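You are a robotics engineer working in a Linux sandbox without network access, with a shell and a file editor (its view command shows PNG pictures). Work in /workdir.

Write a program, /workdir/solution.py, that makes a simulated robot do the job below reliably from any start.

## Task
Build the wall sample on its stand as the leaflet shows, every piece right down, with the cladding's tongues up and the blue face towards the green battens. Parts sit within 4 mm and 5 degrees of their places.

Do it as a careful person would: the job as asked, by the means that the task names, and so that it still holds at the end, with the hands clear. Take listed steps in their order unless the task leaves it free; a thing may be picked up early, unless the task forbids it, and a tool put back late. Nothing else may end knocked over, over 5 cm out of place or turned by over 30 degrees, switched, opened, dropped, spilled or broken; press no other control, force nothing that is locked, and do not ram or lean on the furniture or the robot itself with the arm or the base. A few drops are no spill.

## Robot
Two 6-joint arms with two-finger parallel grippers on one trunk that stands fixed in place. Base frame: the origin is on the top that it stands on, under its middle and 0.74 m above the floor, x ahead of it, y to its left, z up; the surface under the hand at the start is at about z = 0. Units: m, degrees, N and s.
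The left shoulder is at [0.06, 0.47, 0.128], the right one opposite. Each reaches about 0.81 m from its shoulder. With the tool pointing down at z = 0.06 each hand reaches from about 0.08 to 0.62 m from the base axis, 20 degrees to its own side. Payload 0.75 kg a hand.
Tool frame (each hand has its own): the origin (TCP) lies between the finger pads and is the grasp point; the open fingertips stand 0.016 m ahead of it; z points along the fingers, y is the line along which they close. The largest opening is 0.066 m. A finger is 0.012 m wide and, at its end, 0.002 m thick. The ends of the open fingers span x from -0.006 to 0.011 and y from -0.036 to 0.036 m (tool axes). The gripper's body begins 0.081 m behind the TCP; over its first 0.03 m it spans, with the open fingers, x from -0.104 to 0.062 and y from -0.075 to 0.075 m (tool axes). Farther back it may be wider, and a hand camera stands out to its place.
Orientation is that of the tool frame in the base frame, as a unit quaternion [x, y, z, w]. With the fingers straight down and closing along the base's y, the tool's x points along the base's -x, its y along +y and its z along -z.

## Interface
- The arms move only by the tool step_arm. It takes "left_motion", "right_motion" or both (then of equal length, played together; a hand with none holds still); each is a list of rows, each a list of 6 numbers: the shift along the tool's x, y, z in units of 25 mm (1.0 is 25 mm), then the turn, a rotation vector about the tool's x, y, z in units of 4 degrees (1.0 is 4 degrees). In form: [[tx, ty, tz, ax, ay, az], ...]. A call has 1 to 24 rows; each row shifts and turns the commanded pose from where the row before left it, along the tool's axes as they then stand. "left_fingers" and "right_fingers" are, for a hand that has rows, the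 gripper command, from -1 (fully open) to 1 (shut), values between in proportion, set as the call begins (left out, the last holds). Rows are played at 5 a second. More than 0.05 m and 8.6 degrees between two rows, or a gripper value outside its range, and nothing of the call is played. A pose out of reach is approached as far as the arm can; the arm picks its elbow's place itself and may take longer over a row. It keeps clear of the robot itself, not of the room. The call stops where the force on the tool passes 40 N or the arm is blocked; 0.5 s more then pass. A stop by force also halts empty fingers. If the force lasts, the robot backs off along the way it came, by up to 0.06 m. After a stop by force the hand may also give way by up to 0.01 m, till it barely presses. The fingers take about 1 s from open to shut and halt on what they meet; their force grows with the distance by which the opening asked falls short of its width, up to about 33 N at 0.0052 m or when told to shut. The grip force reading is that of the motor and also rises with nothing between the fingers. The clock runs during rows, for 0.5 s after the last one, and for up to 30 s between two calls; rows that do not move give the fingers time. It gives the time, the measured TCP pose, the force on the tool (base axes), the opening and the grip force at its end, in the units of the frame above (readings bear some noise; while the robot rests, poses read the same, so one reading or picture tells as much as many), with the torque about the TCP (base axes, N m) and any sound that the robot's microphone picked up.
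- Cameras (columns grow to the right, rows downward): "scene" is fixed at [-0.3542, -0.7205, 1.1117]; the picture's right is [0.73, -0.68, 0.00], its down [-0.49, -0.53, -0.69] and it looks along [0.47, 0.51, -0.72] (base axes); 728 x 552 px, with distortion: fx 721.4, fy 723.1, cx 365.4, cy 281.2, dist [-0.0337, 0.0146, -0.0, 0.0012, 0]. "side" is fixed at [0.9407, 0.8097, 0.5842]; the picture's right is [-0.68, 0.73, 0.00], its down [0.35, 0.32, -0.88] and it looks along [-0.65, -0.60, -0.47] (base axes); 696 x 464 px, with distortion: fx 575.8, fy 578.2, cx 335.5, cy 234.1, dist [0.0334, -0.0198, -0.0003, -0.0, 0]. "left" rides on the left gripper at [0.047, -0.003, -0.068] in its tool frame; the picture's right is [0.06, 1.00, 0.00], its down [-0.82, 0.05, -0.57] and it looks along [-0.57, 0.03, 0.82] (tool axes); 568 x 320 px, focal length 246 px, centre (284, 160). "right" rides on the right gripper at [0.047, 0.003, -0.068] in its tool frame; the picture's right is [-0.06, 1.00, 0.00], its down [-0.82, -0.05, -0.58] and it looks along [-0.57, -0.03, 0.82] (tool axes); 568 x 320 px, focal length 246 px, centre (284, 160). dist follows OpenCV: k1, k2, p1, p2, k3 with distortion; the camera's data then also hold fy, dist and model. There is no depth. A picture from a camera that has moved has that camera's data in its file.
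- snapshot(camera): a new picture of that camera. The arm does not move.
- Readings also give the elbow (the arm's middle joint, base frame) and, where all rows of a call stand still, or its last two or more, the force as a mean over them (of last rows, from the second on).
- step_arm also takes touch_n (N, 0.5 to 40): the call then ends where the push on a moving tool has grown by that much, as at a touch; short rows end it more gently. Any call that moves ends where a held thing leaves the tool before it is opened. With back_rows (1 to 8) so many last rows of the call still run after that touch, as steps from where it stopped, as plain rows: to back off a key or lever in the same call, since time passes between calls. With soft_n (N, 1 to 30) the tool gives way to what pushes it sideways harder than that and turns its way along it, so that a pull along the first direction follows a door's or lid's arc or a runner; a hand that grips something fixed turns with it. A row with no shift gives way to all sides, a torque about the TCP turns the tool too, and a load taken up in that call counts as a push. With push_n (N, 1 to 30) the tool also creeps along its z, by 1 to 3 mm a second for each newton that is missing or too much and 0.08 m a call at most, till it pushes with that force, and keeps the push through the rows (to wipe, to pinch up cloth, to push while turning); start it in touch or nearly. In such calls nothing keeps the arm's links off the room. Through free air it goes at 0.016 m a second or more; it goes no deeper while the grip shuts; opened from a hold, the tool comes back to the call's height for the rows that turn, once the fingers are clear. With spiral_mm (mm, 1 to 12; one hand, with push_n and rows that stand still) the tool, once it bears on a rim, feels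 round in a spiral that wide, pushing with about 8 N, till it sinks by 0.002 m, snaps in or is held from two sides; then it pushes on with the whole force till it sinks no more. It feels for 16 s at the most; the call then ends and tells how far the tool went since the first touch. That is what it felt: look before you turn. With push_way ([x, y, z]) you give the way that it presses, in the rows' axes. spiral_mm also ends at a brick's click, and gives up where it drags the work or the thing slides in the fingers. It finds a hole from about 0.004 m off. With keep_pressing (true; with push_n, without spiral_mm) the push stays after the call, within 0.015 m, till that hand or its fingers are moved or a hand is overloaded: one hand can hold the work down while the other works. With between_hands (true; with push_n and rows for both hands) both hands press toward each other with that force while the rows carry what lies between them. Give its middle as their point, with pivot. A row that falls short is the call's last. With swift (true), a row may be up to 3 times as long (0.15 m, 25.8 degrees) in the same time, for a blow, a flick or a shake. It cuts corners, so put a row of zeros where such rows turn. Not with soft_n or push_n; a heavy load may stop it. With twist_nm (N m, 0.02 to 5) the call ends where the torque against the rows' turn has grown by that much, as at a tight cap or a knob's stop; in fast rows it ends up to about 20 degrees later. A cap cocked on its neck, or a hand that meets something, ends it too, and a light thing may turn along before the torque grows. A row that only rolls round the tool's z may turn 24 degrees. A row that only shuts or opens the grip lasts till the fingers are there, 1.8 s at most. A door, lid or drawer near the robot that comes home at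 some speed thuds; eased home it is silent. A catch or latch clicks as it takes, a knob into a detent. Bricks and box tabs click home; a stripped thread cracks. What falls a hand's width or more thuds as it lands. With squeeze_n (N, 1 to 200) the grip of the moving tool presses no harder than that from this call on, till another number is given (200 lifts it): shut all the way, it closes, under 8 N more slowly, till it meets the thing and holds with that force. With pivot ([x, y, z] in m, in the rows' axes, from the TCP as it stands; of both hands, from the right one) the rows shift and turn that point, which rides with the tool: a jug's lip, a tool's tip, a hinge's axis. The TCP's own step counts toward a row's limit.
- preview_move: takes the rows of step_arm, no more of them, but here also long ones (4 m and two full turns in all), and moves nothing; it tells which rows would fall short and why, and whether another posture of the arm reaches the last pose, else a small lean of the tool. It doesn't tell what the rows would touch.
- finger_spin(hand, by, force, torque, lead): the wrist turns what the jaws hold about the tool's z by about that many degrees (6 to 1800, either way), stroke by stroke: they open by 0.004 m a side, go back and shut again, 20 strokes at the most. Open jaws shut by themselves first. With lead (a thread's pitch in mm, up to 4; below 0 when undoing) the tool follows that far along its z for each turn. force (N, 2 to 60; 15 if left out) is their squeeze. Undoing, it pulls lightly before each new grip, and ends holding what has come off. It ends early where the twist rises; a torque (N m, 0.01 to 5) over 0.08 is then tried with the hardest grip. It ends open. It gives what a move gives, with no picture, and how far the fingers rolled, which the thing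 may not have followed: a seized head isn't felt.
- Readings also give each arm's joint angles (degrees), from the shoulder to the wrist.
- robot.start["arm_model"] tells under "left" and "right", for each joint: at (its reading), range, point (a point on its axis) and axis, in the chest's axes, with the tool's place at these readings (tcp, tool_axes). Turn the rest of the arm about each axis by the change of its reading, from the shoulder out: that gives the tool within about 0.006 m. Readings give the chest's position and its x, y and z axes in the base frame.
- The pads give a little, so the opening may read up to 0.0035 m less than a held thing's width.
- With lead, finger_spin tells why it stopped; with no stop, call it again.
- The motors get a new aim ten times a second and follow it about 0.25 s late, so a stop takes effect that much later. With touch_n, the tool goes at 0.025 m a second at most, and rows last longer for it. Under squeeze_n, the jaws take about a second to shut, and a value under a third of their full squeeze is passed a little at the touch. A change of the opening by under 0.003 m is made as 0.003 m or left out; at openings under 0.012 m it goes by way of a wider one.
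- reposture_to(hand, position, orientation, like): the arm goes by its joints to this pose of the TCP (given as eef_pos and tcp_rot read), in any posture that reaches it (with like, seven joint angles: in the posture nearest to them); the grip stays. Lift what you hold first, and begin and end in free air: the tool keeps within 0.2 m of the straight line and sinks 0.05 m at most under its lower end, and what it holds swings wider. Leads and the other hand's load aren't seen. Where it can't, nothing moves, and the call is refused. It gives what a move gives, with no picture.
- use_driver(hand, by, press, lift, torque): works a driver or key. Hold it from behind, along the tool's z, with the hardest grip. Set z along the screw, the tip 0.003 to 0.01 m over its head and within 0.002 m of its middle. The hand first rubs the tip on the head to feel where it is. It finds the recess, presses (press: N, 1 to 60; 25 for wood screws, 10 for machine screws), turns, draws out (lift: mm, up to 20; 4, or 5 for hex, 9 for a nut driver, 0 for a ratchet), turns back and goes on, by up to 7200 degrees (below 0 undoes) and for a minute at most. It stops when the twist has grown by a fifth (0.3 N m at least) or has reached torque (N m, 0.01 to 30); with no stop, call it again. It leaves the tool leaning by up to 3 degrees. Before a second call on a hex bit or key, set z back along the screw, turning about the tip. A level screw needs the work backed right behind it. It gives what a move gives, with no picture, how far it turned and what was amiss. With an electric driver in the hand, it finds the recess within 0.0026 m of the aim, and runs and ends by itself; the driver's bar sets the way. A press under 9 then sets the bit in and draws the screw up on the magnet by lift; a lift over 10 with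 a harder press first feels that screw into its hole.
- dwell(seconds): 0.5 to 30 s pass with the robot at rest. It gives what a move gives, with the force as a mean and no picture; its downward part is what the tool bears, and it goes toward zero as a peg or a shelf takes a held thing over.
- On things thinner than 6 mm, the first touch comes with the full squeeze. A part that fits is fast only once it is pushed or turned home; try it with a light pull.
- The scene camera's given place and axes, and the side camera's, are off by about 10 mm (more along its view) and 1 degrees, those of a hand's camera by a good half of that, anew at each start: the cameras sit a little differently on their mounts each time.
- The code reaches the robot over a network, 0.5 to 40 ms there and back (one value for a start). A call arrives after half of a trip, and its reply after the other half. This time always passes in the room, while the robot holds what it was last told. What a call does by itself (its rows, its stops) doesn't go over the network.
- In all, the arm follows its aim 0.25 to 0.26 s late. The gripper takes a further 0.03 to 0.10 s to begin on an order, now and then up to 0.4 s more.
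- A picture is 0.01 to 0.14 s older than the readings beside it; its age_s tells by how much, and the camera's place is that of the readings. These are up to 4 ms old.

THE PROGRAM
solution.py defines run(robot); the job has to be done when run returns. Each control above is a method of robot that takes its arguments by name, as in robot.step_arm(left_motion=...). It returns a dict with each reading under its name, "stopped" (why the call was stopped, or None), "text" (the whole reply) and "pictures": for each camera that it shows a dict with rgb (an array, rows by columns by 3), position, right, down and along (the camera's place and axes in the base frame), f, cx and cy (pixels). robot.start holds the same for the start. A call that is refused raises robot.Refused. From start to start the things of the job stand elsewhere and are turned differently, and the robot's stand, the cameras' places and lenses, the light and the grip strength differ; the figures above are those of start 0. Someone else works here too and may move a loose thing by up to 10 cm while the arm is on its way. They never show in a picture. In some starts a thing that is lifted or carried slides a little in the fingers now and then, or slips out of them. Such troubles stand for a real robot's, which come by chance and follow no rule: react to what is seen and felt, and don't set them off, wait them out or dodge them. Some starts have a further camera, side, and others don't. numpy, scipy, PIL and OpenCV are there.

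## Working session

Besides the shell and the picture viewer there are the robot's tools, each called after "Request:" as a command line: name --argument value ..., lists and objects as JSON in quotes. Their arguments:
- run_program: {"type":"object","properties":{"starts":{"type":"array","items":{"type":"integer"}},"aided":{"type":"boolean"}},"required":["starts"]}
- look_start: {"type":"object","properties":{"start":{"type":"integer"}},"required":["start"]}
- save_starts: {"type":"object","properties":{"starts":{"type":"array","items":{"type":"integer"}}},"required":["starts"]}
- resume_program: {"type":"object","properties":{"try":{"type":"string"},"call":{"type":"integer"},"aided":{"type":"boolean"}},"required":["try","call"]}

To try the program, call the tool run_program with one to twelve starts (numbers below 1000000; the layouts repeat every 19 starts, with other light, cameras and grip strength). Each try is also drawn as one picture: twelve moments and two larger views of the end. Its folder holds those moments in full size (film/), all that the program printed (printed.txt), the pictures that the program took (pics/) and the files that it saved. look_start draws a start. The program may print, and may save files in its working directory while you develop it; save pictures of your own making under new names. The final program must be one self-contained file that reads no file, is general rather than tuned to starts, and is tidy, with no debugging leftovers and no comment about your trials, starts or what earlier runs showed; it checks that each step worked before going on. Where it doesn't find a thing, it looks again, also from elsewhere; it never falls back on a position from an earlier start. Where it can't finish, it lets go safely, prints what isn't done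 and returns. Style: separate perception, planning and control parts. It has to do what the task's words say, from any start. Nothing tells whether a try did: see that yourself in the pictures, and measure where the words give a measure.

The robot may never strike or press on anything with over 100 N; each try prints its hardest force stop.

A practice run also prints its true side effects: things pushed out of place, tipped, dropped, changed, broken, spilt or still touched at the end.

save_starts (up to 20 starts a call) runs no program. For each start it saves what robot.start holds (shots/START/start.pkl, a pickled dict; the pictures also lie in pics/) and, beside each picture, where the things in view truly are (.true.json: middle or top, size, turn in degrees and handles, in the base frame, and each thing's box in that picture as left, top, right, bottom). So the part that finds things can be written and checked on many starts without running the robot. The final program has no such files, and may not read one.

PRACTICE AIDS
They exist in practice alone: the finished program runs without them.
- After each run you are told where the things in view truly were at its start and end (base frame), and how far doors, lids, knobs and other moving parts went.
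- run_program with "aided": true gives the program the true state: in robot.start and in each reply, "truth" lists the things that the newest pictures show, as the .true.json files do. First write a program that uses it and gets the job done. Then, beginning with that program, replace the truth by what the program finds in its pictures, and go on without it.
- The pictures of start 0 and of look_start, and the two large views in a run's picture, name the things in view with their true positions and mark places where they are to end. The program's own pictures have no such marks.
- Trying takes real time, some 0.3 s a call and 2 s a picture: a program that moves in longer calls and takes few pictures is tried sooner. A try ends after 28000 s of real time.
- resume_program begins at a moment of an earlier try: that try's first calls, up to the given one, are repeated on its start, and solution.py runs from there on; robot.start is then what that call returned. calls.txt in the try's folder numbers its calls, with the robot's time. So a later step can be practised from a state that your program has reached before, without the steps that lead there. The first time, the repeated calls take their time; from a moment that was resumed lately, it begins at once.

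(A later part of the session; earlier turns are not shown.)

```bash
cd /workdir && cat src/55_route.py src/57_view.py src/60_control.py
```

```text
# ---- Routes --------------------------------------------------------------------------

HAND_POINTS = np.array([[0, 0, 0.016], [-0.1, 0, -0.1], [0, 0.075, -0.08], [0, -0.075, -0.08]])


def clearance(arm, q, carried, obstacles, enough=0.06):
    """Least distance of the arm in postures q (n, 6), with the boxes that its tool carries, from anything."""
    frames = arm.frames(q)
    placed = carried.at(frames[-1])
    least = np.minimum.reduce([placed.bottom(), placed.gap(Boxes.join([obstacles, arm.foot(), arm.foot()[[-1]].grown(0.012)]), enough),
                               arm.links(q).gap(obstacles, enough)])
    outer = carried[carried.poses[:, 2, 3] > -0.15]
    folded = np.minimum(outer.at(inverse(frames[1]) @ frames[-1]).gap(UPPER_ARM, 0.03) - 0.012,
                        outer.at(inverse(frames[3]) @ frames[-1]).gap(LOWER_ARM, 0.03) - 0.004)
    return np.where(folded < 0, np.minimum(least, folded), least)


def travel(arm, a, b):
    """How far the hand's farthest-moving point goes between postures."""
    return norm(transform(arm.pose(a), HAND_POINTS) - transform(arm.pose(b), HAND_POINTS)).max(-1)


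def rise(arm, tool, carried, obstacles, wanted):
    """How far the tool has to back off for the wanted clearance, or for the most that is within reach."""
    distances = np.arange(0, 0.2, 0.005)
    q = arm.solve(backed_off(tool, distances))
    gaps = np.minimum(clearance(arm, q, carried, obstacles), wanted)
    slack, jump = arm.slack(q), np.abs(np.diff(q, axis=0, prepend=q[:1])).max(1)
    passable = (slack > min(slack[0], DEG) - 0.1 * DEG) & (gaps > min(gaps[0], 0.003) - 0.004) & (jump < 12 * DEG)
    return distances[np.argmax(np.where(np.logical_and.accumulate(passable), gaps + 1e-3 * distances * (gaps < wanted), -1))]


def postures_between(arm, start, goal, rng, count=16):
    """Random postures along the way, most of them raised."""
    vias = start + np.clip(rng.uniform(-0.4, 1.4, (count, 1)), 0, 1) * (goal - start)
    change = rng.normal([0, -18, 0, 0, 0, 0], [9, 16, 14, 8, 6, 8], (count, 6)) * DEG * rng.uniform(0.15, 1.3, (count, 1))
    change[:, 4] -= change[:, 1] + change[:, 2]
    return np.clip(vias + change, *arm.range)


def postures_near(arm, q, rng, count=40):
    """Random postures that lead out of a tight spot, mostly upward and within the plane of the pads."""
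    size = rng.uniform(0.3, 1.5, (count, 1))
    motions = rng.normal(0, spread([90, 15, 20], [10, 18, 6]) * size)
    near = arm.solve(raised(size[:, 0] * rng.uniform(0, 0.14, count)) @ arm.pose(q) @ [pose_of(motion) for motion in motions])
    return near[(arm.slack(near) > 0) & (np.abs(near - q).max(1) < 70 * DEG)][:count // 4]


def route(arm, start, goal, carried, obstacles, rng, floor=0.0):
    """Postures that lead from start to goal in straight joint moves, as high and wide of things as can be.

    The clearance that is asked for tapers to what the two ends themselves have.
    """
    ends = np.array([start, goal])
    end_gap = clearance(arm, ends, carried, obstacles)
    end_height = carried.at(arm.pose(ends)).bottom()
    for margin, height, taper, rounds in ((0.04, 0.2, 0.2, 3), (0.028, 0, 0.1, 10), (0.018, 0, 0.05, 25), (0.01, 0, 0.02, 50)):
        def free(q):
            away = travel(arm, q[:, None], ends)
            high = carried.at(arm.pose(q)).bottom() >= np.minimum(max(height, floor), (end_height + 2 * taper * away).min(1)) - 0.004
            wide = clearance(arm, q, carried, obstacles, margin) >= np.minimum(margin, (end_gap + taper * away).min(1)) - 0.002
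            return high & wide & (arm.slack(q) >= min(arm.slack(ends).min(), 0) - DEG)

        def is_open(a, b):
            line = np.linspace(a, b, int(sweep(a, b) / margin * 1.5) + 4)
            return free(line[2::5]).all() and free(line).all()

        def targets():
            q = np.concatenate([postures_between(arm, start, goal, rng), *[postures_near(arm, end, rng) for end in ends]])
            return rng.permutation(q[free(q)])[:10]

        if is_open(start, goal):
            return ends[1:]
        path = join_trees(ends, targets, free, is_open, margin, rounds, rng)
        if path is not None:
            for _ in range(4):
                path = shortened(path[::-1], is_open)
            return path[1:]
    return None


def sweep(a, b):
    """A bound on how far the arm or its load moves between postures."""
    return norm((b - a) * [0.6, 0.6, 0.5, 0.35, 0.35, 0.15])


def join_trees(ends, targets, free, is_open, spacing, rounds, rng):
    """Grows a tree of free postures from each end, towards random targets and each other, until they meet."""
    trees = [[[end]] for end in ends]  # each node is kept as the way that leads to it
    for _ in range(rounds):
        aims = targets()
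        for tree, other in (trees, trees[::-1]):
            nodes, goals = np.array([way[-1] for way in tree]), np.r_[aims, [way[-1] for way in other[-3:]]]
            parents = sweep(nodes[:, None], goals).argmin(0)
            reach = np.minimum(1, 10 * spacing / (sweep(nodes[parents], goals) + 1e-9))[:, None]
            lines = nodes[parents] + np.linspace(0.1, 1, 10)[:, None, None] * reach * (goals - nodes[parents])
            counts = np.logical_and.accumulate(free(lines.reshape(-1, 6)).reshape(10, -1)).sum(0)
            tree += [tree[parents[i]] + [lines[count - 1 - (count < 10), i]] for i, count in enumerate(counts) if count > 1]
        apart = sweep(np.array([way[-1] for way in trees[0]])[:, None], np.array([way[-1] for way in trees[1]]))
        for pair in rng.permutation(np.argsort(apart, axis=None)[:40])[:6]:
            out, back = (tree[i] for tree, i in zip(trees, np.unravel_index(pair, apart.shape)))
            if is_open(out[-1], back[-1]):
                return np.array(out + back[::-1])
    return None


def shortened(path, is_open):
    """The path with its corners cut wherever that is free."""
    path = np.concatenate([np.linspace(a, b, int(sweep(a, b) / 0.12) + 2)[:-1] for a, b in zip(path, path[1:])] + [path[-1:]])
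    corners = [0]
    while corners[-1] < len(path) - 1:
        here = corners[-1]
        corners.append(next(i for i in range(len(path) - 1, here, -1) if i == here + 1 or is_open(path[here], path[i])))
    return path[corners]


# ---- Viewpoints ----------------------------------------------------------------------

# Postures of the right arm, mirrored for the left: out of the way, and looking over the table from all sides.
PARKED = np.array([-20, -35, 95, 0, 115, 0]) * DEG
SURVEY = np.array([[-32, 0, 66, 41, 120, 99], [-35, -39, 96, -22, 105, -98], [-23, 1, 52, -13, 118, -99],
                   [-15, -11, 78, -1, 117, -81], [9, 8, 55, 14, 112, -84], [45, 19, 41, 14, 119, -83],
                   [58, -25, 94, -16, 108, -48], [68, -38, 88, 24, 105, 65], [71, -21, 72, 26, 105, 90],
                   [66, -18, 88, -18, 111, 90], [70, 2, 59, 3, 98, 99], [51, 20, 44, 39, 96, 93],
                   [52, -10, 77, 3, 118, 88], [28, -3, 73, -14, 117, 82]]) * DEG
SURVEY_HEIGHT = 0.29


def imagined(view, q):
    """The view as it would be in another posture, without its picture."""
    other = copy(view)
    other.q = q
    other.refresh()
    return other


def survey_near(views, spots, things, count):
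    """(arm, posture) for those survey postures that show most of the table around these spots."""
    points = (np.array(spots)[:, None] * [1, 1, 0] + np.mgrid[-0.1:0.11:0.05, -0.1:0.11:0.05, 0.03:1].reshape(3, -1).T).reshape(-1, 3)
    options = [imagined(view, q) for view in views for q in mirrored(view.arm.hand, SURVEY)]
    merit = [(view.locate(points, things)[1] / norm(points - view.camera[:3, 3])).sum() for view in options]
    return [(options[i].arm, options[i].q) for i in sorted(np.argsort(merit)[-count:])]


def postures_facing(arm, target, obstacles, rng, count=3000):
    """Random postures, clear of the obstacles, in which the arm's camera faces the target; the nearest come first."""
    distance = np.sort(rng.uniform(0.2, 0.6, count))
    azimuth, pitch, roll = rng.uniform([-180, 95, -180], [180, 170, 180], (count, 3)).T * DEG
    cameras = shift(target) @ turn(Z, azimuth) @ turn(Y, pitch) @ raised(-distance) @ turn(Z, roll) @ turn(X, -8 * DEG)
    q = arm.solve(cameras @ inverse(arm.camera_mount()))
    q = q[(arm.slack(q) > 3 * DEG) & (np.abs(q[:, 3]) < 100 * DEG)]
    return q[(clearance(arm, q, hand_boxes(FULL_OPENING), obstacles) > 0.04) & (hand_boxes(FULL_OPENING).at(arm.pose(q)).bottom() > 0.16)]


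def expected_error(view, body, pose, stand, occluders):
    """How uncertain the view would leave the underside of a held body at this pose against the stand."""
    kind, pads = body.kind, adjoint(inverse(body.on_carrier()))
    cov = np.zeros((6, 6))
    for shape, at, hidden_by, prior in ((kind, pose, stand.boxes(), pads * (SLIP / 2 + WOBBLE) ** 2 @ pads.T),
                                        (STAND, stand.pose(), kind.boxes.at(pose), np.diag(spread(1.5, 1) ** 2))):
        samples = edge_samples(view, shape, at, Boxes.join([occluders, hidden_by]))
        axes = adjoint(inverse(pose) @ at)
        cov += axes @ np.linalg.inv(samples.slope.T * samples.weight @ samples.slope + np.linalg.inv(prior)) @ axes.T
    return np.sqrt(np.diag(cov) @ np.square([1, 1, 0.5, 0.04, 0.03, kind.boxes.halves[0, Y]]))


def viewpoints(scene, view, body, pose, swept):
    """Postures for the view's arm to watch the body arrive at pose, best first; swept is what the other arm takes up."""
    stand = scene.all_of(STAND)[0]
    target = (body.kind.centre(pose) + STAND.centre(stand.pose()) + [0, 0, 0.05]) / 2
    options = postures_facing(view.arm, target, Boxes.join([scene.things(), swept]), scene.rng)
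    options = np.r_[options[:30], options[30::1 + len(options) // 30]]
    occluders = Boxes.join([scene.things(body, stand), swept])
    return options[np.argsort([expected_error(imagined(view, q), body, pose, stand, occluders) for q in options])]


# ======================================================================================
# Control
# ======================================================================================

FINGERTIPS = np.array([[x, 0, z] for x in (-0.02, 0.02) for z in (-0.02, 0.016)])
STRIDE, SHORT_STRIDE = 0.011, 0.007  # the longest steps near things and into a slot
JAM = 0.005  # the lag that tells that a step met something


class Setback(Exception):
    """A step did not work, and has to be planned afresh."""


class Drive:
    """Moves one arm so that its joints read what is asked, in spite of their friction.

    Each joint trails its command by a play that opposes its last motion, which is allowed for.
    The command also carries a bias, which is learnt from where the joints come to rest.
    """

    PLAY = np.array([0.28, -0.08, 0.43, 0.14, 0.11, 0.28]) * DEG
    PLAY_BY_REACH = np.array([0, 1.68, 0, 0, 0, 0]) * DEG
    ROW_UNITS = np.r_[[0.025] * 3, [4 * DEG] * 3]

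    def __init__(self, robot, arm):
        self.robot, self.arm = robot, arm
        self.start_afresh()

    def start_afresh(self):
        self.aim, self.lag = link_frames(self.arm.shoulder, self.arm.q)[-1], np.zeros(6)

    def step(self, rows, **options):
        """Plays rows; tells whether the arm reached them all. If not, its command starts afresh from where it is."""
        hand = self.arm.hand
        try:
            reply = self.robot.step_arm(**{f"{hand}_motion": rows}, **options)
        except self.robot.Refused as refusal:
            self.start_afresh()
            raise Setback(f"the {hand} arm refused a move: {refusal}") from refusal
        self.arm.read(reply)
        reached = not reply["stopped"] and "out of reach" not in reply["text"]
        if not reached:
            self.start_afresh()
        if reply["stopped"]:
            raise Setback(f"the {hand} arm stopped: {reply['stopped']}")
        return reached

    def follow(self, path, pace=0.03, touching=False):
        """Goes through the postures of path, easing in and out; pace is the hand's way in one row."""
        start = self.arm.q
        path = np.array([start, *path])
        legs = np.maximum(travel(self.arm, path[:-1], path[1:]), np.abs(np.diff(path, axis=0)).max(1) * 0.3)
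        along = np.r_[0, np.cumsum(legs + 1e-6)]
        speeds = np.ones(int(along[-1] / pace) + 3)
        speeds[[0, -1]], speeds[-2] = 0.4, 0.7
        postures = np.stack([np.interp(np.cumsum(speeds) / speeds.sum() * along[-1], along, joint) for joint in path.T], 1)
        rows = []
        for before, posture in zip([start, *postures], postures):
            self.lag = np.clip(self.lag + (posture - before) / (0.06 * DEG), -1, 1)
            reach = norm(link_frames(np.zeros(3), posture)[4][:2, 3])
            command = posture + (self.PLAY + self.PLAY_BY_REACH * reach) * self.lag
            command[0] = np.clip(command[0], *self.arm.range[:, 0])
            rows += self.rows_to(link_frames(self.arm.shoulder, command)[-1])
        rows.append([0.0] * 6)
        reached = all(self.step(rows[first:first + 24]) for first in range(0, len(rows), 24))
        if not reached and travel(self.arm, self.arm.q, path[-1]) > 0.008:
            self.arm.troubles.append(path[-1])
            raise Setback(f"the {self.arm.hand} arm fell short")
        if reached and not touching:
            bias = min(0.5 + along[-1] / 0.2, 1) * (path[-1] - self.arm.q)
            self.aim = link_frames(self.arm.shoulder, command - bias)[-1]

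    def rows_to(self, aim):
        motion = vector_of(inverse(self.aim) @ aim)
        count = int(max(norm(motion[:3]) / 0.048, norm(motion[3:]) / (8.3 * DEG))) + 1
        part = pose_of(np.r_[0, 0, 0, motion[3:] / count])[:3, :3]
        self.aim = aim
        return [(np.r_[motion[:3] @ np.linalg.matrix_power(part, i), motion[3:]] / count / self.ROW_UNITS).tolist()
                for i in range(count)]

    def glide(self, tool, pace=0.015, touching=False):
        """Moves the tool along a straight line."""
        path = self.arm.solve(steps(self.arm.pose(), tool, 0.015))
        if self.arm.slack(path).min() < min(self.arm.slack(self.arm.q), 0) - 1.5 * DEG:
            raise Setback(f"the {self.arm.hand} arm does not reach")
        self.follow(path, pace, touching)

    def miss(self, tool, points):
        """How far points that ride with the tool are from where this pose would have them."""
        return transform(self.arm.pose(), points) - transform(tool, points)

    def settle(self, tool, points, tolerance):
        """Corrects until points that ride with the tool are this near their places, as seen from above."""
        for _ in range(4):
            if norm(self.miss(tool, points) * [1, 1, 0.3]).max() < tolerance:
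                break
            self.glide(tool)

    def stride(self, tool, points):
        """One step near things, with a second try for joints that stick; tells whether the points got down."""
        for extra in (0, 0.004):
            self.glide(raised(-extra) @ tool, touching=True)
            if self.miss(tool, points)[:, Z].max() < JAM:
                return True
        return False

    def descend(self, tool):
        """Goes to this pose stride by stride; tells whether it got there without meeting anything."""
        return all(self.stride(step, FINGERTIPS) for step in steps(self.arm.pose(), tool, STRIDE))

    def press(self, tool, firmness):
        """Lowers the tool past this pose until it is held back by firmness (a distance), then eases off."""
        for extra in (0.001, 0.004, 0.007):
            goal = raised(-firmness - extra) @ tool
            self.glide(goal, touching=True)
            if self.arm.pose()[2, 3] - goal[2, 3] > firmness:
                break
        self.ease_off()

    def drag(self, tool):
        """Draws a thing that holds the tool back to this pose, by aiming beyond it by what is still missing."""
        goal = tool
        for _ in range(3):
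            self.glide(goal, 0.006, touching=True)
            missing = vector_of(inverse(self.arm.pose()) @ tool)
            if norm(missing[:3]) < 0.003 and norm(missing[3:]) < DEG:
                break
            goal = goal @ pose_of(missing * min(0.012 / norm(missing[:3]), 1))

    def ease_off(self):
        self.lag[:] = 0
        self.follow([self.arm.q], touching=True)

    def fingers(self, opening):
        command = float(np.clip(1 - 2 * opening / FULL_OPENING, -1, 1))
        self.step([[0.0] * 6], **{f"{self.arm.hand}_fingers": command})
```

```bash
cd /workdir && cat src/30_belief.py src/35_edges.py
```

```text
# ======================================================================================
# Perception
# ======================================================================================

class Belief:
    """One Gaussian over everything that is uncertain: arm errors and the poses of things."""

    def __init__(self):
        self.mean, self.cov = np.zeros(0), np.zeros((0, 0))

    def add(self, sigma):
        slot = len(self.mean) + np.arange(len(sigma))
        self.mean, self.cov = np.pad(self.mean, (0, len(sigma))), np.pad(self.cov, (0, len(sigma)))
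        self.fade(slot, sigma)
        return slot

    def drop(self, slot):
        """Takes back the numbers that were added last."""
        self.mean, self.cov = self.mean[:slot[0]], self.cov[:slot[0], :slot[0]]

    def fade(self, slot, sigma, keep=0.0):
        """Keeps a share of what is known of these numbers and adds new uncertainty."""
        self.mean[slot] *= keep
        self.cov[slot] *= keep
        self.cov[:, slot] *= keep
        self.cov[slot, slot] += np.square(sigma)


class ArmModel:
    """Where an arm and its camera truly are, given the joint angles that its motors read."""

    OFFSET = np.array([1.5, 1.2, 1.2, 2.5, 2.5, 2.5]) * DEG
    DRIFT = np.array([0.07, 0.07, 0.1, 0.12, 0.12, 0.1]) * DEG
    LOAD_FLEX = np.array([0, 0.1, 0.2, 0.2, 0.2, 0.1]) * DEG
    BASE = np.array([1.5, 1.5, 1.0]) * MM
    MOUNT = spread(5, 0.7)

    def __init__(self, start, hand, belief):
        self.hand, self.belief = hand, belief
        self.shoulder = np.add(start["arm_model"][hand]["point"][1], start["chest position"])
        self.range = np.sort(mirrored(hand, JOINT_RANGE.T), 0)
        self.nominal_mount = inverse(read_pose(start, hand)) @ camera_pose(start["pictures"][hand])
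        self.offset, self.drift, self.base, self.mount = map(belief.add, (self.OFFSET, self.DRIFT, self.BASE, self.MOUNT))
        self.read(start)
        self.seen_at, self.table_shade = self.q, None
        self.troubles = []  # postures in which a step went wrong

    def read(self, reply):
        self.q = joint_angles(self.shoulder, read_pose(reply, self.hand))
        self.opening = reply[f"{self.hand}_gripper_width"]

    def errors(self):
        mean = self.belief.mean
        return self.shoulder + mean[self.base], mean[self.offset] + mean[self.drift]

    def frames(self, q=None):
        shoulder, offset = self.errors()
        return link_frames(shoulder, (self.q if q is None else q) + offset)

    def pose(self, q=None):
        return self.frames(q)[-1]

    def camera_mount(self):
        return self.nominal_mount @ pose_of(self.belief.mean[self.mount])

    def solve(self, tool):
        """The joint readings at which the tool truly has this pose."""
        shoulder, offset = self.errors()
        return joint_angles(shoulder, tool) - offset

    def slack(self, q):
        """How far the nearest joint is from the end of its range; near full stretch, 4 mm of reach count as a degree."""
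        reach_left = wrist_reach(JOINT_RANGE[2, 0]) - wrist_reach(q[..., 2])
        return np.minimum.reduce([(q - self.range[0]).min(-1), (self.range[1] - q).min(-1), MOST_FOLD - q @ FOLD, reach_left / 0.004 * DEG])

    def links(self, q=None):
        frames = self.frames(q)
        return Boxes.join([UPPER_ARM.at(frames[1]), LOWER_ARM.at(frames[3])])

    def foot(self):
        return ARM_FOOT.at(shift(self.shoulder))

    def boxes(self, q=None):
        return Boxes.join([self.links(q), hand_boxes(self.opening).at(self.pose(q))])

    def jacobian(self, q=None):
        """The twist of the tool for a change of each uncertain number."""
        result = np.zeros((6, len(self.belief.mean)))
        axes = [adjoint(frame)[:, 3 + axis] for frame, axis in zip(self.frames(q), (Z, Y, Y, Z, Y, Z))]
        result[:, self.offset] = result[:, self.drift] = np.transpose(axes)
        result[:3, self.base] = np.eye(3)
        return result

    def moved_to(self, q):
        """The part of the error that depends on posture fades as the posture changes."""
        keep = np.exp(-norm(q - self.seen_at) / 0.6)
        self.belief.fade(self.drift, self.DRIFT * np.sqrt(1 - keep ** 2), keep)
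        self.seen_at = q

    def load_changed(self):
        self.belief.fade(self.drift, self.LOAD_FLEX, 0.5)


class Body:
    """A thing whose pose is tracked, on the table or relative to a carrier (a hand or the stand)."""

    def __init__(self, kind, belief, pose, sigma):
        self.kind, self.belief = kind, belief
        self.slot = belief.add(sigma)
        self.put(pose, sigma)

    def put(self, pose, sigma, carrier=None, pivot=None):
        """Starts afresh from this pose; sigma holds in the axes of pivot (the thing's footing if left out)."""
        pivot = self.kind.footing(pose) if pivot is None else pivot
        self.carrier = carrier
        self.pivot = pivot if carrier is None else inverse(carrier.pose()) @ pivot
        self.rest = inverse(pivot) @ pose
        self.belief.fade(self.slot, sigma)

    def frame(self):
        local = self.pivot @ pose_of(self.belief.mean[self.slot])
        return local if self.carrier is None else self.carrier.pose() @ local

    def pose(self):
        return self.frame() @ self.rest

    def on_carrier(self):
        return inverse(self.carrier.pose()) @ self.pose()

    def boxes(self):
        return self.kind.solid.at(self.pose())

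    def underside(self):
        """The four lower corners, in the carrier's axes."""
        return transform(self.on_carrier(), self.kind.boxes.corners()[0, ::2])

    def jacobian(self):
        result = np.zeros((6, len(self.belief.mean))) if self.carrier is None else self.carrier.jacobian()
        result[:, self.slot] = adjoint(self.frame())
        return result

    def loosen(self, sigma):
        self.belief.fade(self.slot, sigma, 1.0)


# ---- Pictures and edges --------------------------------------------------------------

FINGER_OUTLINE = np.array([(x, y, z) for x0, x1, thick, z in ((-6.5, 8.5, 3, 17), (-23, 23, 19, -32), (-29, 29, 26, -50))
                           for x in (x0, x1) for y in (-0.3, thick)]) * MM
SAMPLE_SPACING = 8


class View:
    """A hand camera's picture, with the postures that both arms had when it was taken."""

    def __init__(self, picture, arm, other):
        self.arm, self.opening = arm, arm.opening
        self.q = joint_angles(arm.shoulder, camera_pose(picture) @ inverse(arm.nominal_mount))
        self.robot = Boxes.join([other.boxes().grown(0.003), other.foot(), arm.foot(), arm.links(), MAST])
        self.lens = np.array([[picture["f"], 0, picture["cx"] - 0.5],
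                              [0, picture.get("fy", picture["f"]), picture["cy"] - 0.5], [0, 0, 1]])
        rgb = picture["rgb"]
        if "dist" in picture:
            rgb = cv2.undistort(rgb, self.lens, np.array(picture["dist"], float))
        self.image = cv2.GaussianBlur(rgb.astype(np.float32) / 255, (0, 0), 0.5)
        self.refresh()

    def refresh(self):
        """Takes on the present calibration."""
        mount = self.arm.camera_mount()
        self.camera = self.arm.pose(self.q) @ mount
        covered = np.zeros(self.image.shape[:2], np.uint8)
        for side in (-1, 1):
            finger = (FINGER_OUTLINE + [0, self.opening / 2, 0]) * [1, side, 1]
            cv2.fillConvexPoly(covered, cv2.convexHull(self.pixels(transform(inverse(mount), finger)).astype(np.int32)), 1)
        self.usable = cv2.dilate(covered, np.ones((9, 9), np.uint8), borderType=cv2.BORDER_CONSTANT, borderValue=1) == 0

    def jacobian(self):
        result = self.arm.jacobian(self.q)
        result[:, self.arm.mount] = adjoint(self.arm.pose(self.q) @ self.arm.camera_mount())
        return result

    def pixels(self, local):
        return (local / np.maximum(local[:, 2:], 0.005)) @ self.lens[:2].T

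    def locate(self, points, occluders):
        """Pixels of points in the base frame, and which of them are in plain sight."""
        pixels = self.pixels(transform(inverse(self.camera), points))
        columns, rows = np.clip(pixels.round(), 0, np.array(self.usable.shape[::-1]) - 1).astype(int).T
        seen = self.usable[rows, columns] & ((points - self.camera[:3, 3]) @ self.camera[:3, 2] > 0.02)
        if seen.any():
            seen[seen] = ~Boxes.join([occluders, self.robot]).hide(self.camera[:3, 3], points[seen])
        return pixels, seen

    def share_seen(self, kind, pose, occluders):
        """How much of a thing is in sight, weighted by its nearness."""
        return self.locate(transform(pose, kind.skin), occluders)[1].mean() / norm(kind.centre(pose) - self.camera[:3, 3])

    def shades_at(self, points, occluders):
        pixels, seen = self.locate(points, occluders)
        columns, rows = pixels[seen].round().astype(int).T
        return shades(self.image[rows, columns]), seen

    def clear_of_robot(self):
        """The pixels that show neither fingers nor the rest of the robot."""
        covered = np.zeros(self.image.shape[:2], np.uint8)
        for corners in transform(inverse(self.camera), self.robot.corners()):
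            if corners[:, 2].min() > 0.01:
                cv2.fillConvexPoly(covered, cv2.convexHull(self.pixels(corners).astype(np.int32)), 1)
        return self.usable & (covered == 0)


@dataclass
class EdgeSamples:
    """Short pieces of a thing's edges as a view should show them."""
    pixels: np.ndarray
    along: np.ndarray   # half of each piece, in pixels
    normal: np.ndarray  # one step across it: a pixel, or more from so near that the model's flaws show
    slope: np.ndarray   # steps across the edge for a small motion of the thing, in its own axes
    weight: np.ndarray  # inverse variance of a piece that is found


def edge_samples(view, kind, pose, occluders):
    eye = transform(inverse(pose), view.camera[None, :3, 3])[0]
    rays = kind.edges - eye
    depth, focal = norm(rays), view.lens[0, 0]
    angle = norm(rays[:, 0] / depth[:, :1] - rays[:, 1] / depth[:, 1:])
    count = np.minimum(np.round(angle * focal / SAMPLE_SPACING), 40).astype(int)
    edge = np.repeat(np.arange(len(count)), count)
    share = (np.arange(len(edge)) - (np.cumsum(count) - count)[edge] + np.array([[0.15], [0.85]])) / count[edge]
    share = share * depth[edge, 0] / (share * depth[edge, 0] + (1 - share) * depth[edge, 1])
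    ends = kind.edges[edge, 0] + share[..., None] * (kind.edges[edge, 1] - kind.edges[edge, 0])

    solid = Boxes.join([occluders, kind.core.at(pose)]).grown(-0.3 * MM)
    pixels, seen = view.locate(transform(pose, ends.reshape(-1, 3)), solid)
    seen = seen.reshape(2, -1).all(0)
    pixels, points, edge = pixels.reshape(2, -1, 2)[:, seen], ends.mean(0)[seen], edge[seen]
    along, pixels = (pixels[1] - pixels[0]) / 2, pixels.mean(0)
    tangent = along / norm(along)[:, None]
    normal = tangent[:, ::-1] * [-1, 1]

    to_camera = inverse(view.camera) @ pose
    local = transform(to_camera, points)
    push = focal / local[:, 2:] * np.c_[normal, -(normal * local[:, :2]).sum(1) / local[:, 2]] @ to_camera[:3, :3]

    step = np.maximum(0.5 * MM * norm(push), 1)[:, None]
    push /= step
    across, lengthwise = (np.abs(axis @ pixels.T - (axis * pixels).sum(1)[:, None]) for axis in (normal / step, tangent))
    crowded = ((across < 2.5) & (lengthwise < 0.75 * SAMPLE_SPACING) & (np.abs(tangent @ tangent.T) > 0.9)
               & (edge[:, None] != edge)).any(1)
    shared = 0.2 ** 2 + (0.3 * MM * norm(push)) ** 2 + 0.6 ** 2 * crowded
    weight = 1 / (0.3 ** 2 + shared * np.bincount(edge, minlength=1)[edge])
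    return EdgeSamples(pixels, along, normal * step, np.c_[push, np.cross(points, push)], weight)


def edge_peaks(image, samples, radius):
    """For each sample, the offsets across it at which the picture has its clearest edges, and their clarity."""
    steps = np.arange(-radius - 1, radius + 2)
    grid = (samples.pixels[:, None, None] + steps[:, None, None] * samples.normal[:, None, None]
            + np.linspace(-1, 1, 5)[:, None] * samples.along[:, None, None]).astype(np.float32)
    profile = cv2.remap(image, grid.reshape(len(grid), -1, 2), None, cv2.INTER_LINEAR, borderMode=cv2.BORDER_REPLICATE)
    profile = np.ascontiguousarray(profile.reshape(len(grid), len(steps), 5, 3).transpose(2, 3, 0, 1)).mean(0)
    step = np.sqrt(np.square(profile[..., 2:] - profile[..., :-2]).sum(0))
    contrast = step / ((profile[..., 2:] + profile[..., :-2]).mean(0) / 2 + 0.15)
    before, after = np.roll(step, 1, 1), np.roll(step, -1, 1)
    peak = (step > before) & (step >= after)
    peak[:, [0, -1]] = False
    fraction = np.clip(0.5 * (after - before) / np.maximum(2 * step - after - before, 1e-6), -0.5, 0.5)
    clarity = peak * contrast ** 2 / (contrast ** 2 + 0.18 ** 2)
    clearest = np.arange(len(grid))[:, None], np.argsort(-clarity, 1)[:, :3 + radius // 4]
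    return (steps[1:-1] + fraction)[clearest].astype(np.float32), clarity[clearest]


def nearest_peaks(offsets, clarity, expected, width):
    """The peak that best fits each expected offset (..., n), and how well it does."""
    merit = np.log(clarity + 1e-9) - np.square(offsets - expected[..., None].astype(np.float32)) / (2 * width ** 2)
    best = merit.argmax(-1)
    return offsets[np.arange(len(offsets)), best], np.exp(np.take_along_axis(merit, best[..., None], -1)[..., 0])


def best_motion(slope, offsets, clarity, weight, rng):
    """The motion that lays most samples on edges, in units of the prior's spread."""
    radius = int(np.abs(offsets).max()) + 6
    reach = np.linalg.svd(slope, compute_uv=False) / np.sqrt(len(slope))
    tries = rng.normal(size=(int(min(40 * np.prod(np.maximum(reach / 1.2, 1)), 12000)), 6))
    tries[0] = 0
    if len(tries) > 40:
        some = np.arange(0, len(slope), 1 + len(slope) // 250)
        field = nearest_peaks(offsets[some], clarity[some], np.arange(-radius, radius + 1)[:, None], 2.2)[1]
        cells = np.clip(np.rint(tries @ slope[some].T).astype(int) + radius, 0, 2 * radius)
        tries = tries[np.argsort(0.5 * (tries ** 2).sum(1) - field[cells, np.arange(len(some))].sum(1))[:40]]
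    motions = tries[:40 if reach[0] > 1.2 else 6]
    for width in (2.5, 1.8, 1.3, 1.0, 1.0):
        found, merit = nearest_peaks(offsets, clarity, motions @ slope.T, width)
        pull = (merit * weight / width ** 2)[..., None] * slope
        motions = np.linalg.solve(slope.T @ pull + np.eye(6), (found[:, None] @ pull).swapaxes(1, 2))[..., 0]
    return motions[np.argmax(merit.sum(1) - (motions ** 2).sum(1))]


@dataclass
class Fit:
    """A pose that lays a thing's edges on those of pictures."""
    pose: np.ndarray
    count: int = 0                  # edge samples in sight
    quality: float = 0.0            # how well they lie on edges, from 0 to 1
    information: np.ndarray = None  # normal equations for a motion in the thing's own axes
    gradient: np.ndarray = None


def fit_pose(views, kind, expected, cov, occluders, rng):
    """Searches around the expected pose, as far as its covariance (in its own axes) allows."""
    values, axes = np.linalg.eigh(cov)
    root = axes * np.sqrt(np.maximum(values, 1e-12))
    pose = expected
    for scale in (1.0, 0.2, 0.0):
        sampled = [(view, edge_samples(view, kind, pose, occluders)) for view in views]
        sampled = [(view, samples) for view, samples in sampled if len(samples.weight)]
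        if sum(len(samples.weight) for _, samples in sampled) < 8:
            return Fit(expected)
        slope = np.concatenate([samples.slope for _, samples in sampled])
        weight = np.concatenate([samples.weight for _, samples in sampled])
        radius = int(min(4 + 2.5 * scale * np.percentile(norm(slope @ root), 90), 44))
        offsets, clarity = map(np.concatenate, zip(*[edge_peaks(view.image, samples, radius) for view, samples in sampled]))
        if scale == 1:
            pose = pose @ pose_of(root @ best_motion(slope @ root, offsets, clarity, weight, rng))
        elif scale:
            prior, motion = np.linalg.solve(root, vector_of(inverse(pose) @ expected)), np.zeros(6)
            for width in (2.0, 1.4, 1.0, 1.0):
                found, merit = nearest_peaks(offsets, clarity, slope @ root @ motion, width)
                pull = (merit * weight)[:, None] * slope @ root
                motion = np.linalg.solve(pull.T @ slope @ root + np.eye(6), pull.T @ found + prior)
            pose = pose @ pose_of(root @ motion)
    found, merit = nearest_peaks(offsets, clarity, np.zeros(len(weight)), 1.0)
    pull = (merit * weight)[:, None] * slope
    return Fit(pose, len(merit), merit.mean(), pull.T @ slope, pull.T @ found)


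def relative_jacobian(view, body):
    """The body's motion against the camera, in the body's axes, for a change of each uncertain number."""
    return adjoint(inverse(body.pose())) @ (body.jacobian() - view.jacobian())


def absorb(belief, view, body, fit):
    """Iterated Kalman update with the pose that the fit gives the body relative to the camera."""
    seen, prior = inverse(view.camera) @ fit.pose, belief.mean.copy()
    for _ in range(3):
        slope = relative_jacobian(view, body)
        camera = view.arm.pose(view.q) @ view.arm.camera_mount()
        miss = vector_of(inverse(camera @ seen) @ body.pose()) + slope @ (prior - belief.mean)
        gain = belief.cov @ slope.T @ np.linalg.inv(np.eye(6) + fit.information @ slope @ belief.cov @ slope.T)
        belief.mean = prior + gain @ (fit.gradient - fit.information @ miss)
    belief.cov -= gain @ fit.information @ slope @ belief.cov
    belief.cov = (belief.cov + belief.cov.T) / 2
    view.refresh()
```

```bash
cd /workdir && cat dev/x_trace.py dev/x_force2.py tmp/s4.py tmp/ed.py build.py; sed -n 1,60p dev/off.py; ls runs/029_start157/pics | grep png | tr '\n' ' '
```

```text
# ---- development tracing (not part of the program) ----
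def _instrument():
    import pickle,time,os,functools,traceback
    np.set_printoptions(suppress=True,precision=1,linewidth=220)
    os.makedirs('st',exist_ok=True);F=open('trace.txt','w',buffering=1);S=dict(n=0,pic=0,t0=time.time(),truth={},reply={},depth=0,scene=None)
    NAME={STAND:'sample stand',PLASTER:'plasterboard piece',STRAND:'strand board piece',FIBRE:'fibre board piece',BATTEN:'treated batten',STUD:'tenoned stud',INSULATION:'insulation block',PLATE:'top plate',CLADDING:'cladding board'}
    U=spread(1,1)
    import sys,types
    M=sys.modules['sol']=types.ModuleType('sol')
    for c in (Scene,Belief,ArmModel,Body,Kind,Boxes): c.__module__='sol';setattr(M,c.__name__,c)
    def log(*a): F.write(f"{S['n']:4d} {time.time()-S['t0']:4.0f} "+' '*S['depth']+' '.join(map(str,a))+'\n')
    class Abort(Exception): pass
    class Robot:
        def __init__(s,r): s.r=r;s.start=r.start;s.Refused=r.Refused
        def __getattr__(s,name):
            def call(**k):
                if S['n']>int(os.environ.get('MAXCALLS',1400)) or S.get('again',0)>9: raise Abort()
                r=getattr(s.r,name)(**k);S['n']+=1
                if name=='snapshot': S['truth']=r.get('truth',[]);S['picture']=r['pictures'][k['camera']]
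                else:
                    S['reply']=r
                    if r['stopped']: log('STOPPED',r['stopped'],[(r[h+'_eef_pos'],r[h+'_gripper_width'],r[h+'_force']) for h in HANDS if h+'_motion' in k],r['text'][-200:] if 'left the tool' in r['stopped'] else '')
                return r
            return call
    def true_of(body):
        T=[t for t in S['truth'] if t['name']==NAME.get(body.kind)];st=[t for t in S['truth'] if t['name']=='sample stand'];sb=S['scene'].all_of(STAND)
        if st and sb: S['C']=sb[0].pose()@inverse(shift([*st[0]['centre'][:2],0])@turn(Z,st[0]['yaw']*DEG))
        if not T or 'C' not in S or body.kind is STAND: return ''
        p=inverse(S['C'])@body.pose();c=transform(p,np.array([[0,0,body.kind.height/2]]))[0];t=min(T,key=lambda t:norm(c-t['centre']))
        e=(c-t['centre'])/MM
        if sb: e=e@(inverse(S['C'])@sb[0].pose())[:3,:3]
        return f"err{e} yaw{(np.arctan2(p[1,0],p[0,0])/DEG-t['yaw']+90)%180-90:.1f} tilt {np.arccos(abs(p[2,2]).clip(0,1))/DEG:.1f}/{t['tilt']}"
    def wrap(cls,name,before=None,after=None):
        f=getattr(cls,name)
        @functools.wraps(f)
        def g(*a,**k):
            if before: log(name,before(*a,**k))
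            S['depth']+=bool(before)
            try: r=f(*a,**k)
            except Exception as e: log(name,'raised',repr(e));raise
            finally: S['depth']-=bool(before)
            if after:
                t=after(r,*a,**k)
                if t: log(name,'->',t)
            return r
        setattr(cls,name,g)
    def mv(m): return 'None' if m is None else f"{m.body.kind.name} {m.arm.hand} w{m.width/MM:.0f} lean{np.arccos(-m.tool()[2,2])/DEG:.0f} cost{m.cost:.0f} at{m.tool()[:3,3]/MM} grasp{m.grasp[:3,3]/MM} {'' if m.spot is None else 'spot'+str(m.spot[:3,3]/MM)}"
    def followed(r,d,path,pace=0,touching=False):
        a=d.arm;e=vector_of(inverse(a.pose(path[-1]))@a.pose());e=(a.pose()[:3,3]-a.pose(path[-1])[:3,3])/MM
        return f"{a.hand[0]}{'T' if touching else ' '} n{len(path)} e{e} dq{((a.q-path[-1])/DEG*10).round().astype(int)} F{np.round(S['reply'][a.hand+'_force']).astype(int)}"+(f" q{(a.q/DEG).round().astype(int)}" if pace>.02 else '')
    wrap(Drive,'follow',None,followed)
    fo=Drive.follow;CT=open('ctl.pkl','wb',buffering=0)
    def follow(d,path,pace=0.03,touching=False):
        q0,l0=d.arm.q,d.lag.copy();fo(d,path,pace,touching)
        pickle.dump((S['n'],d.arm.hand,q0,path[-1],d.arm.q,l0,d.lag.copy(),touching,d.arm.opening,S['reply'][d.arm.hand+'_force'],S['reply'][d.arm.hand+'_wrist_torque']),CT)
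    Drive.follow=follow
    wrap(Drive,'fingers',None,lambda r,d,o:f'{o/MM:.1f} reads {d.arm.opening/MM:.1f} force {S["reply"][d.arm.hand+"_grip_force"]}')
    wrap(Drive,'press',lambda *a:'')
    wrap(Drive,'descend',None,lambda r,*a:'' if r else 'JAM')
    def pictured(v,k,arm):
        S['scene']=k.scene;p=dict(S['picture']);p['rgb']=cv2.imencode('.png',p['rgb'])[1]
        pickle.dump(dict(scene=k.scene,hand=arm.hand,picture=p,truth=S['truth']),open(f"st/{S['n']:04d}.pkl",'wb'))
    wrap(Skills,'picture',None,pictured)
    ob=Scene.observe;tr=Scene.track
    def track(s,view,body,extra=None):
        f=tr(s,view,body,extra);S.setdefault('fits',{}).setdefault(body,[]).append(f);return f
    def observe(s,view,bodies,may_move=False):
        S['fits']={};P={b:inverse(view.arm.pose(view.q)@view.arm.camera_mount())@b.pose() for b in bodies};r=ob(s,view,bodies,may_move)
        if may_move or len(s.missing)<3 and S['depth']>1:
            for b in r:
                d=vector_of(inverse(P[b])@inverse(view.camera)@b.pose())/U
                log(f" see {view.arm.hand[0]} {b.kind.name[:6]:6} n{S['fits'][b][0].count} q",'/'.join(f'{f.quality:.2f}' for f in S['fits'][b]),'d',d,true_of(b))
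        return r
    Scene.observe=observe;Scene.track=track
    wrap(Scene,'search',lambda s,v:len(v),lambda r,s,v:f'missing {[k.name for k in s.missing]}')
    wrap(Scene,'lose',lambda s,b:b.kind.name)
    wrap(Scene,'likeliest',None,lambda r,s,v,k,p,m,*a:None if np.allclose(r,p) or not a else f'SWITCH {k.name} {vector_of(inverse(p)@r)/U}')
    wrap(Scene,'find_released',lambda *a:'',lambda r,s,v,b,p:f'merit {r:.2f} off {vector_of(inverse(p)@b.pose())/U} {true_of(b)}')
    wrap(Planner,'next_move',None,lambda r,*a:mv(r))
    for n in ('take','set_down','insert','push_down','back_off','post_observer','let_go','tour'): wrap(Skills,n,lambda *a:'')
    wrap(Skills,'grip',None,lambda r,k,m:f"slid {vector_of(m.body.on_carrier()@m.grasp)/U}")
    wrap(Job,'seat',lambda j,b,p:b.kind.name,lambda r,*a:str(r))
    wrap(Skills,'advance',lambda k,b,p,s:f"{b.kind.name[:6]} {(p[0][:3,3]/MM)}->{p[-1][:3,3]/MM} roll{p[0][2,1]/DEG:.0f}",lambda r,k,b,*a:f"{'ok' if r else 'JAM'} at {vector_of(k.scene.on_stand(b))/U} {true_of(b)}")
    wrap(Skills,'release',lambda *a:'')
    fh=Scene.find_held
    def find_held(s,views,body):
        p=body.pose();fh(s,views,body)
        if not np.allclose(p,body.pose()): log('HELD switch',vector_of(inverse(p)@body.pose())/U,true_of(body))
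    Scene.find_held=find_held
    wrap(Job,'recover',lambda *a:'')
    global run,print
    plain,show=run,print
    def print(*a): log('PRINT',*a);show(S['n'],*a);S['again']=S.get('again',0)+('again' in str(a[0]))
    def run(robot):
        try: plain(Robot(robot))
        except Abort: print('WATCHDOG')
        except Exception: print(traceback.format_exc()[-900:])
        show(f"calls {S['n']} real {time.time()-S['t0']:.0f} cpu {time.process_time():.0f} t {S['reply']['t']} rss {__import__('resource').getrusage(0).ru_maxrss//1000}")


_instrument()
# ---- development: makes the planner choose a stand slide, and ends soon after ----
def _force():
    import os
    os.environ['MAXCALLS']='100'
    ir=Planner.in_reach;origin=[]
    def in_reach(p,stand,spare):
        if not origin: origin.append(stand);return False
        d=vector_of(inverse(origin[0])@stand)
        return (spare<3.2*DEG or norm(d[:2])>0.018 and abs(d[5])>9*DEG) and ir(p,stand,spare)
    Planner.in_reach=in_reach
    sl=Skills.slide
    def slide(k,move):
        U=spread(1,1);print('SLIDE from',(vector_of(move.body.pose())/U).round(1),'to',(vector_of(move.spot)/U).round(1),move.arm.hand)
        r=sl(k,move);print('SLID to',[(vector_of(s.pose())/U).round(1) for s in k.scene.all_of(STAND)],(vector_of(r)/U).round(1));return r
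    Skills.slide=slide


_force()
import sys;sys.path[:0]=['/workdir/dev','/workdir/tmp']
from off import *
def load(s):
    S=pickle.load(open(f'/workdir/tmp/scene{s}.pkl','rb'));K={k.name:k for k in (*KIND.values(),RACK)}
    for b in S.bodies: b.kind=K[b.kind.name]
    S.missing=[K[k.name] for k in S.missing]
    for a in S.arms.values(): a.troubles=[];a.range=np.sort(mirrored(a.hand,JOINT_RANGE.T),0)
    return S
if __name__=='__main__':
  ims=[]
  for s in (5,11):
    D=survey_log(s);S=load(s);V=make_views(D,S.arms);vol=Volume(V)
    t=[t for t in truths(D) if t['name']=='leaflet'][0];print(t)
    for c,p in vol.candidates(LEAFLET,LEAFLET.rests[0],S.table,S.rng): print(round(c,2),vector_of(p)[[0,1,2,5]]/[MM,MM,MM,DEG])
    ims+=[((np.vstack([np.hstack([vol.solid[WHITE,l][100:][::-1,::-1]*.5+.5,1-vol.empty[l][100:][::-1,::-1]]) for l in (1,6,10)]).clip(0,1))[...,None]*[255,255,255]).astype(np.uint8)]
    ims+=[draw(v,[(b.kind,b.pose()) for b in S.bodies]) for v in [V[i] for i in ((3,9,12) if s==5 else (24,25,27))]]
  mont(ims,'tmp/a.png',2)
def sub(f,a,b,n=1):
    s=open(f).read();assert s.count(a)>=1,(f,a);open(f,'w').write(s.replace(a,b) if n==0 else s.replace(a,b,n))
def between(f,a,b,new):
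    s=open(f).read();i=s.index(a);j=s.index(b,i) if b else len(s);open(f,'w').write(s[:i]+new+s[j:])
G,T,B,E,F,S,P,R,V,C,K,J=['/workdir/src/'+x+'.py' for x in ('10_geometry','20_things','30_belief','35_edges','40_search','45_scene','50_plan','55_route','57_view','60_control','65_skills','70_job')]
import glob,sys
extra=[a for a in sys.argv[1:]]
s=''.join(open(f).read() for f in sorted(glob.glob('/workdir/src/*.py')))
open('/workdir/dev/sol.py','w').write(s.rstrip()+'\n')
open('/workdir/solution.py','w').write(s.rstrip()+'\n'+''.join('\n\n'+open(f).read() for f in extra))
"""offline helpers"""
import sys,glob,pickle,time,os;sys.path[:0]=['/workdir/dev','/workdir/tmp']
os.environ.setdefault('OMP_NUM_THREADS','1');os.environ.setdefault('OPENBLAS_NUM_THREADS','1')
os.system('cd /workdir; cat src/*.py > dev/sol.py')
from sol import *
import sol
from mont import mont
np.set_printoptions(suppress=True,precision=2,linewidth=220)
KIND={'sample stand':STAND,'plasterboard piece':PLASTER,'strand board piece':STRAND,'fibre board piece':FIBRE,'treated batten':BATTEN,'tenoned stud':STUD,'insulation block':INSULATION,'top plate':PLATE,'cladding board':CLADDING,'leaflet':LEAFLET}
STARTS=[s for s in range(19) if s!=7]
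def survey_log(s): return pickle.load(open(glob.glob(f'/workdir/runs/01[012]_start{s}/log.pkl')[0],'rb'))
def truths(D):
    T={}
    for r in [D['start']]+[l[2] for l in D['log']]:
        for t in r.get('truth',[]): T[(t['name'],tuple(t['centre']))]=t
    return [t for t in T.values() if t['name'] in KIND]
def true_pose(t):
    k=KIND[t['name']];c=np.array(t['centre']);R=turn(Z,t['yaw']*DEG)
    if t['tilt']==0: return shift([c[0],c[1],t['foot_top_z'][0]])@R
    if k is STRAND: return shift(c)@R@turn(Y,t['tilt']*DEG)@shift(-k.middle)
    return None
def make_views(D,arms):
    V=[]
    for name,k,r in D['log']:
        if name=='snapshot':
            h=k['camera'];V.append(View(r['pictures'][h],arms[h],arms[HANDS[h=='left']]))
        else:
            for a in arms.values(): a.read(r)
    return V
def draw(view,items,k=1.0,gamma=.75):
    """items: (kind,pose)"""
    o=cv2.resize((255*view.image[...,::-1].clip(0,1)**gamma*(.6+.4*view.usable[...,None])).astype(np.uint8),None,fx=k,fy=k,interpolation=cv2.INTER_CUBIC)
    for i,(kind,pose) in enumerate(items):
        S=edge_samples(view,kind,pose,Boxes.join([MAST]+[a.boxes.at(b) for j,(a,b) in enumerate(items) if j!=i]))
        if not len(S.weight): continue
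        m=nearest_peaks(*edge_peaks(view.image,S,4),np.zeros(len(S.weight)),1.)[1]
        for u,h,w in zip(S.pixels,S.along,m):
            cv2.line(o,tuple((((u-h*.6)+.5)*k*16-8).astype(int)),tuple((((u+h*.6)+.5)*k*16-8).astype(int)),(0,255,0) if w>.25 else (0,0,255),1,cv2.LINE_AA,4)
    return o
000_left.png 000_right.png 000_scene.png 000_side.png 008_left.png 012_left.png 014_left.png 017_left.png 019_left.png 022_left.png 024_left.png 027_left.png 029_left.png 031_left.png 034_left.png 036_left.png 039_left.png 041_left.png 045_right.png 049_right.png 051_right.png 054_right.png 056_right.png 059_right.png 061_right.png 064_right.png 066_right.png 068_right.png 071_right.png 073_right.png 076_right.png 078_right.png 084_left.png 087_left.png 091_left.png 096_left.png 102_right.png 105_left.png 106_right.png 108_left.png 109_right.png 116_left.png 117_right.png 120_right.png 123_right.png 126_right.png 130_right.png 133_right.png 137_left.png 138_right.png 144_left.png 146_left.png 151_left.png 159_left.png 160_right.png 164_left.png 168_left.png 170_left.png 172_left.png 175_left.png 177_left.png 179_left.png 182_left.png 185_left.png 187_left.png 189_left.png 192_left.png 194_left.png 196_left.png 198_left.png 200_left.png 202_left.png 205_left.png 207_left.png 209_left.png 211_left.png 215_right.png 218_right.png 220_right.png 222_right.png 225_right.png 227_right.png 229_right.png 231_right.png 233_right.png 235_right.png 237_right.png 240_right.png 242_right.png 244_right.png 249_left.png 253_left.png 256_left.png 258_left.png 260_left.png 262_left.png 264_left.png 266_left.png 268_left.png 270_left.png 273_left.png 275_left.png 277_left.png 279_left.png 283_right.png 288_right.png 290_right.png 292_right.png 294_right.png 296_right.png 298_right.png 300_right.png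 303_right.png 305_right.png 307_right.png 309_right.png 311_right.png 313_right.png 
```

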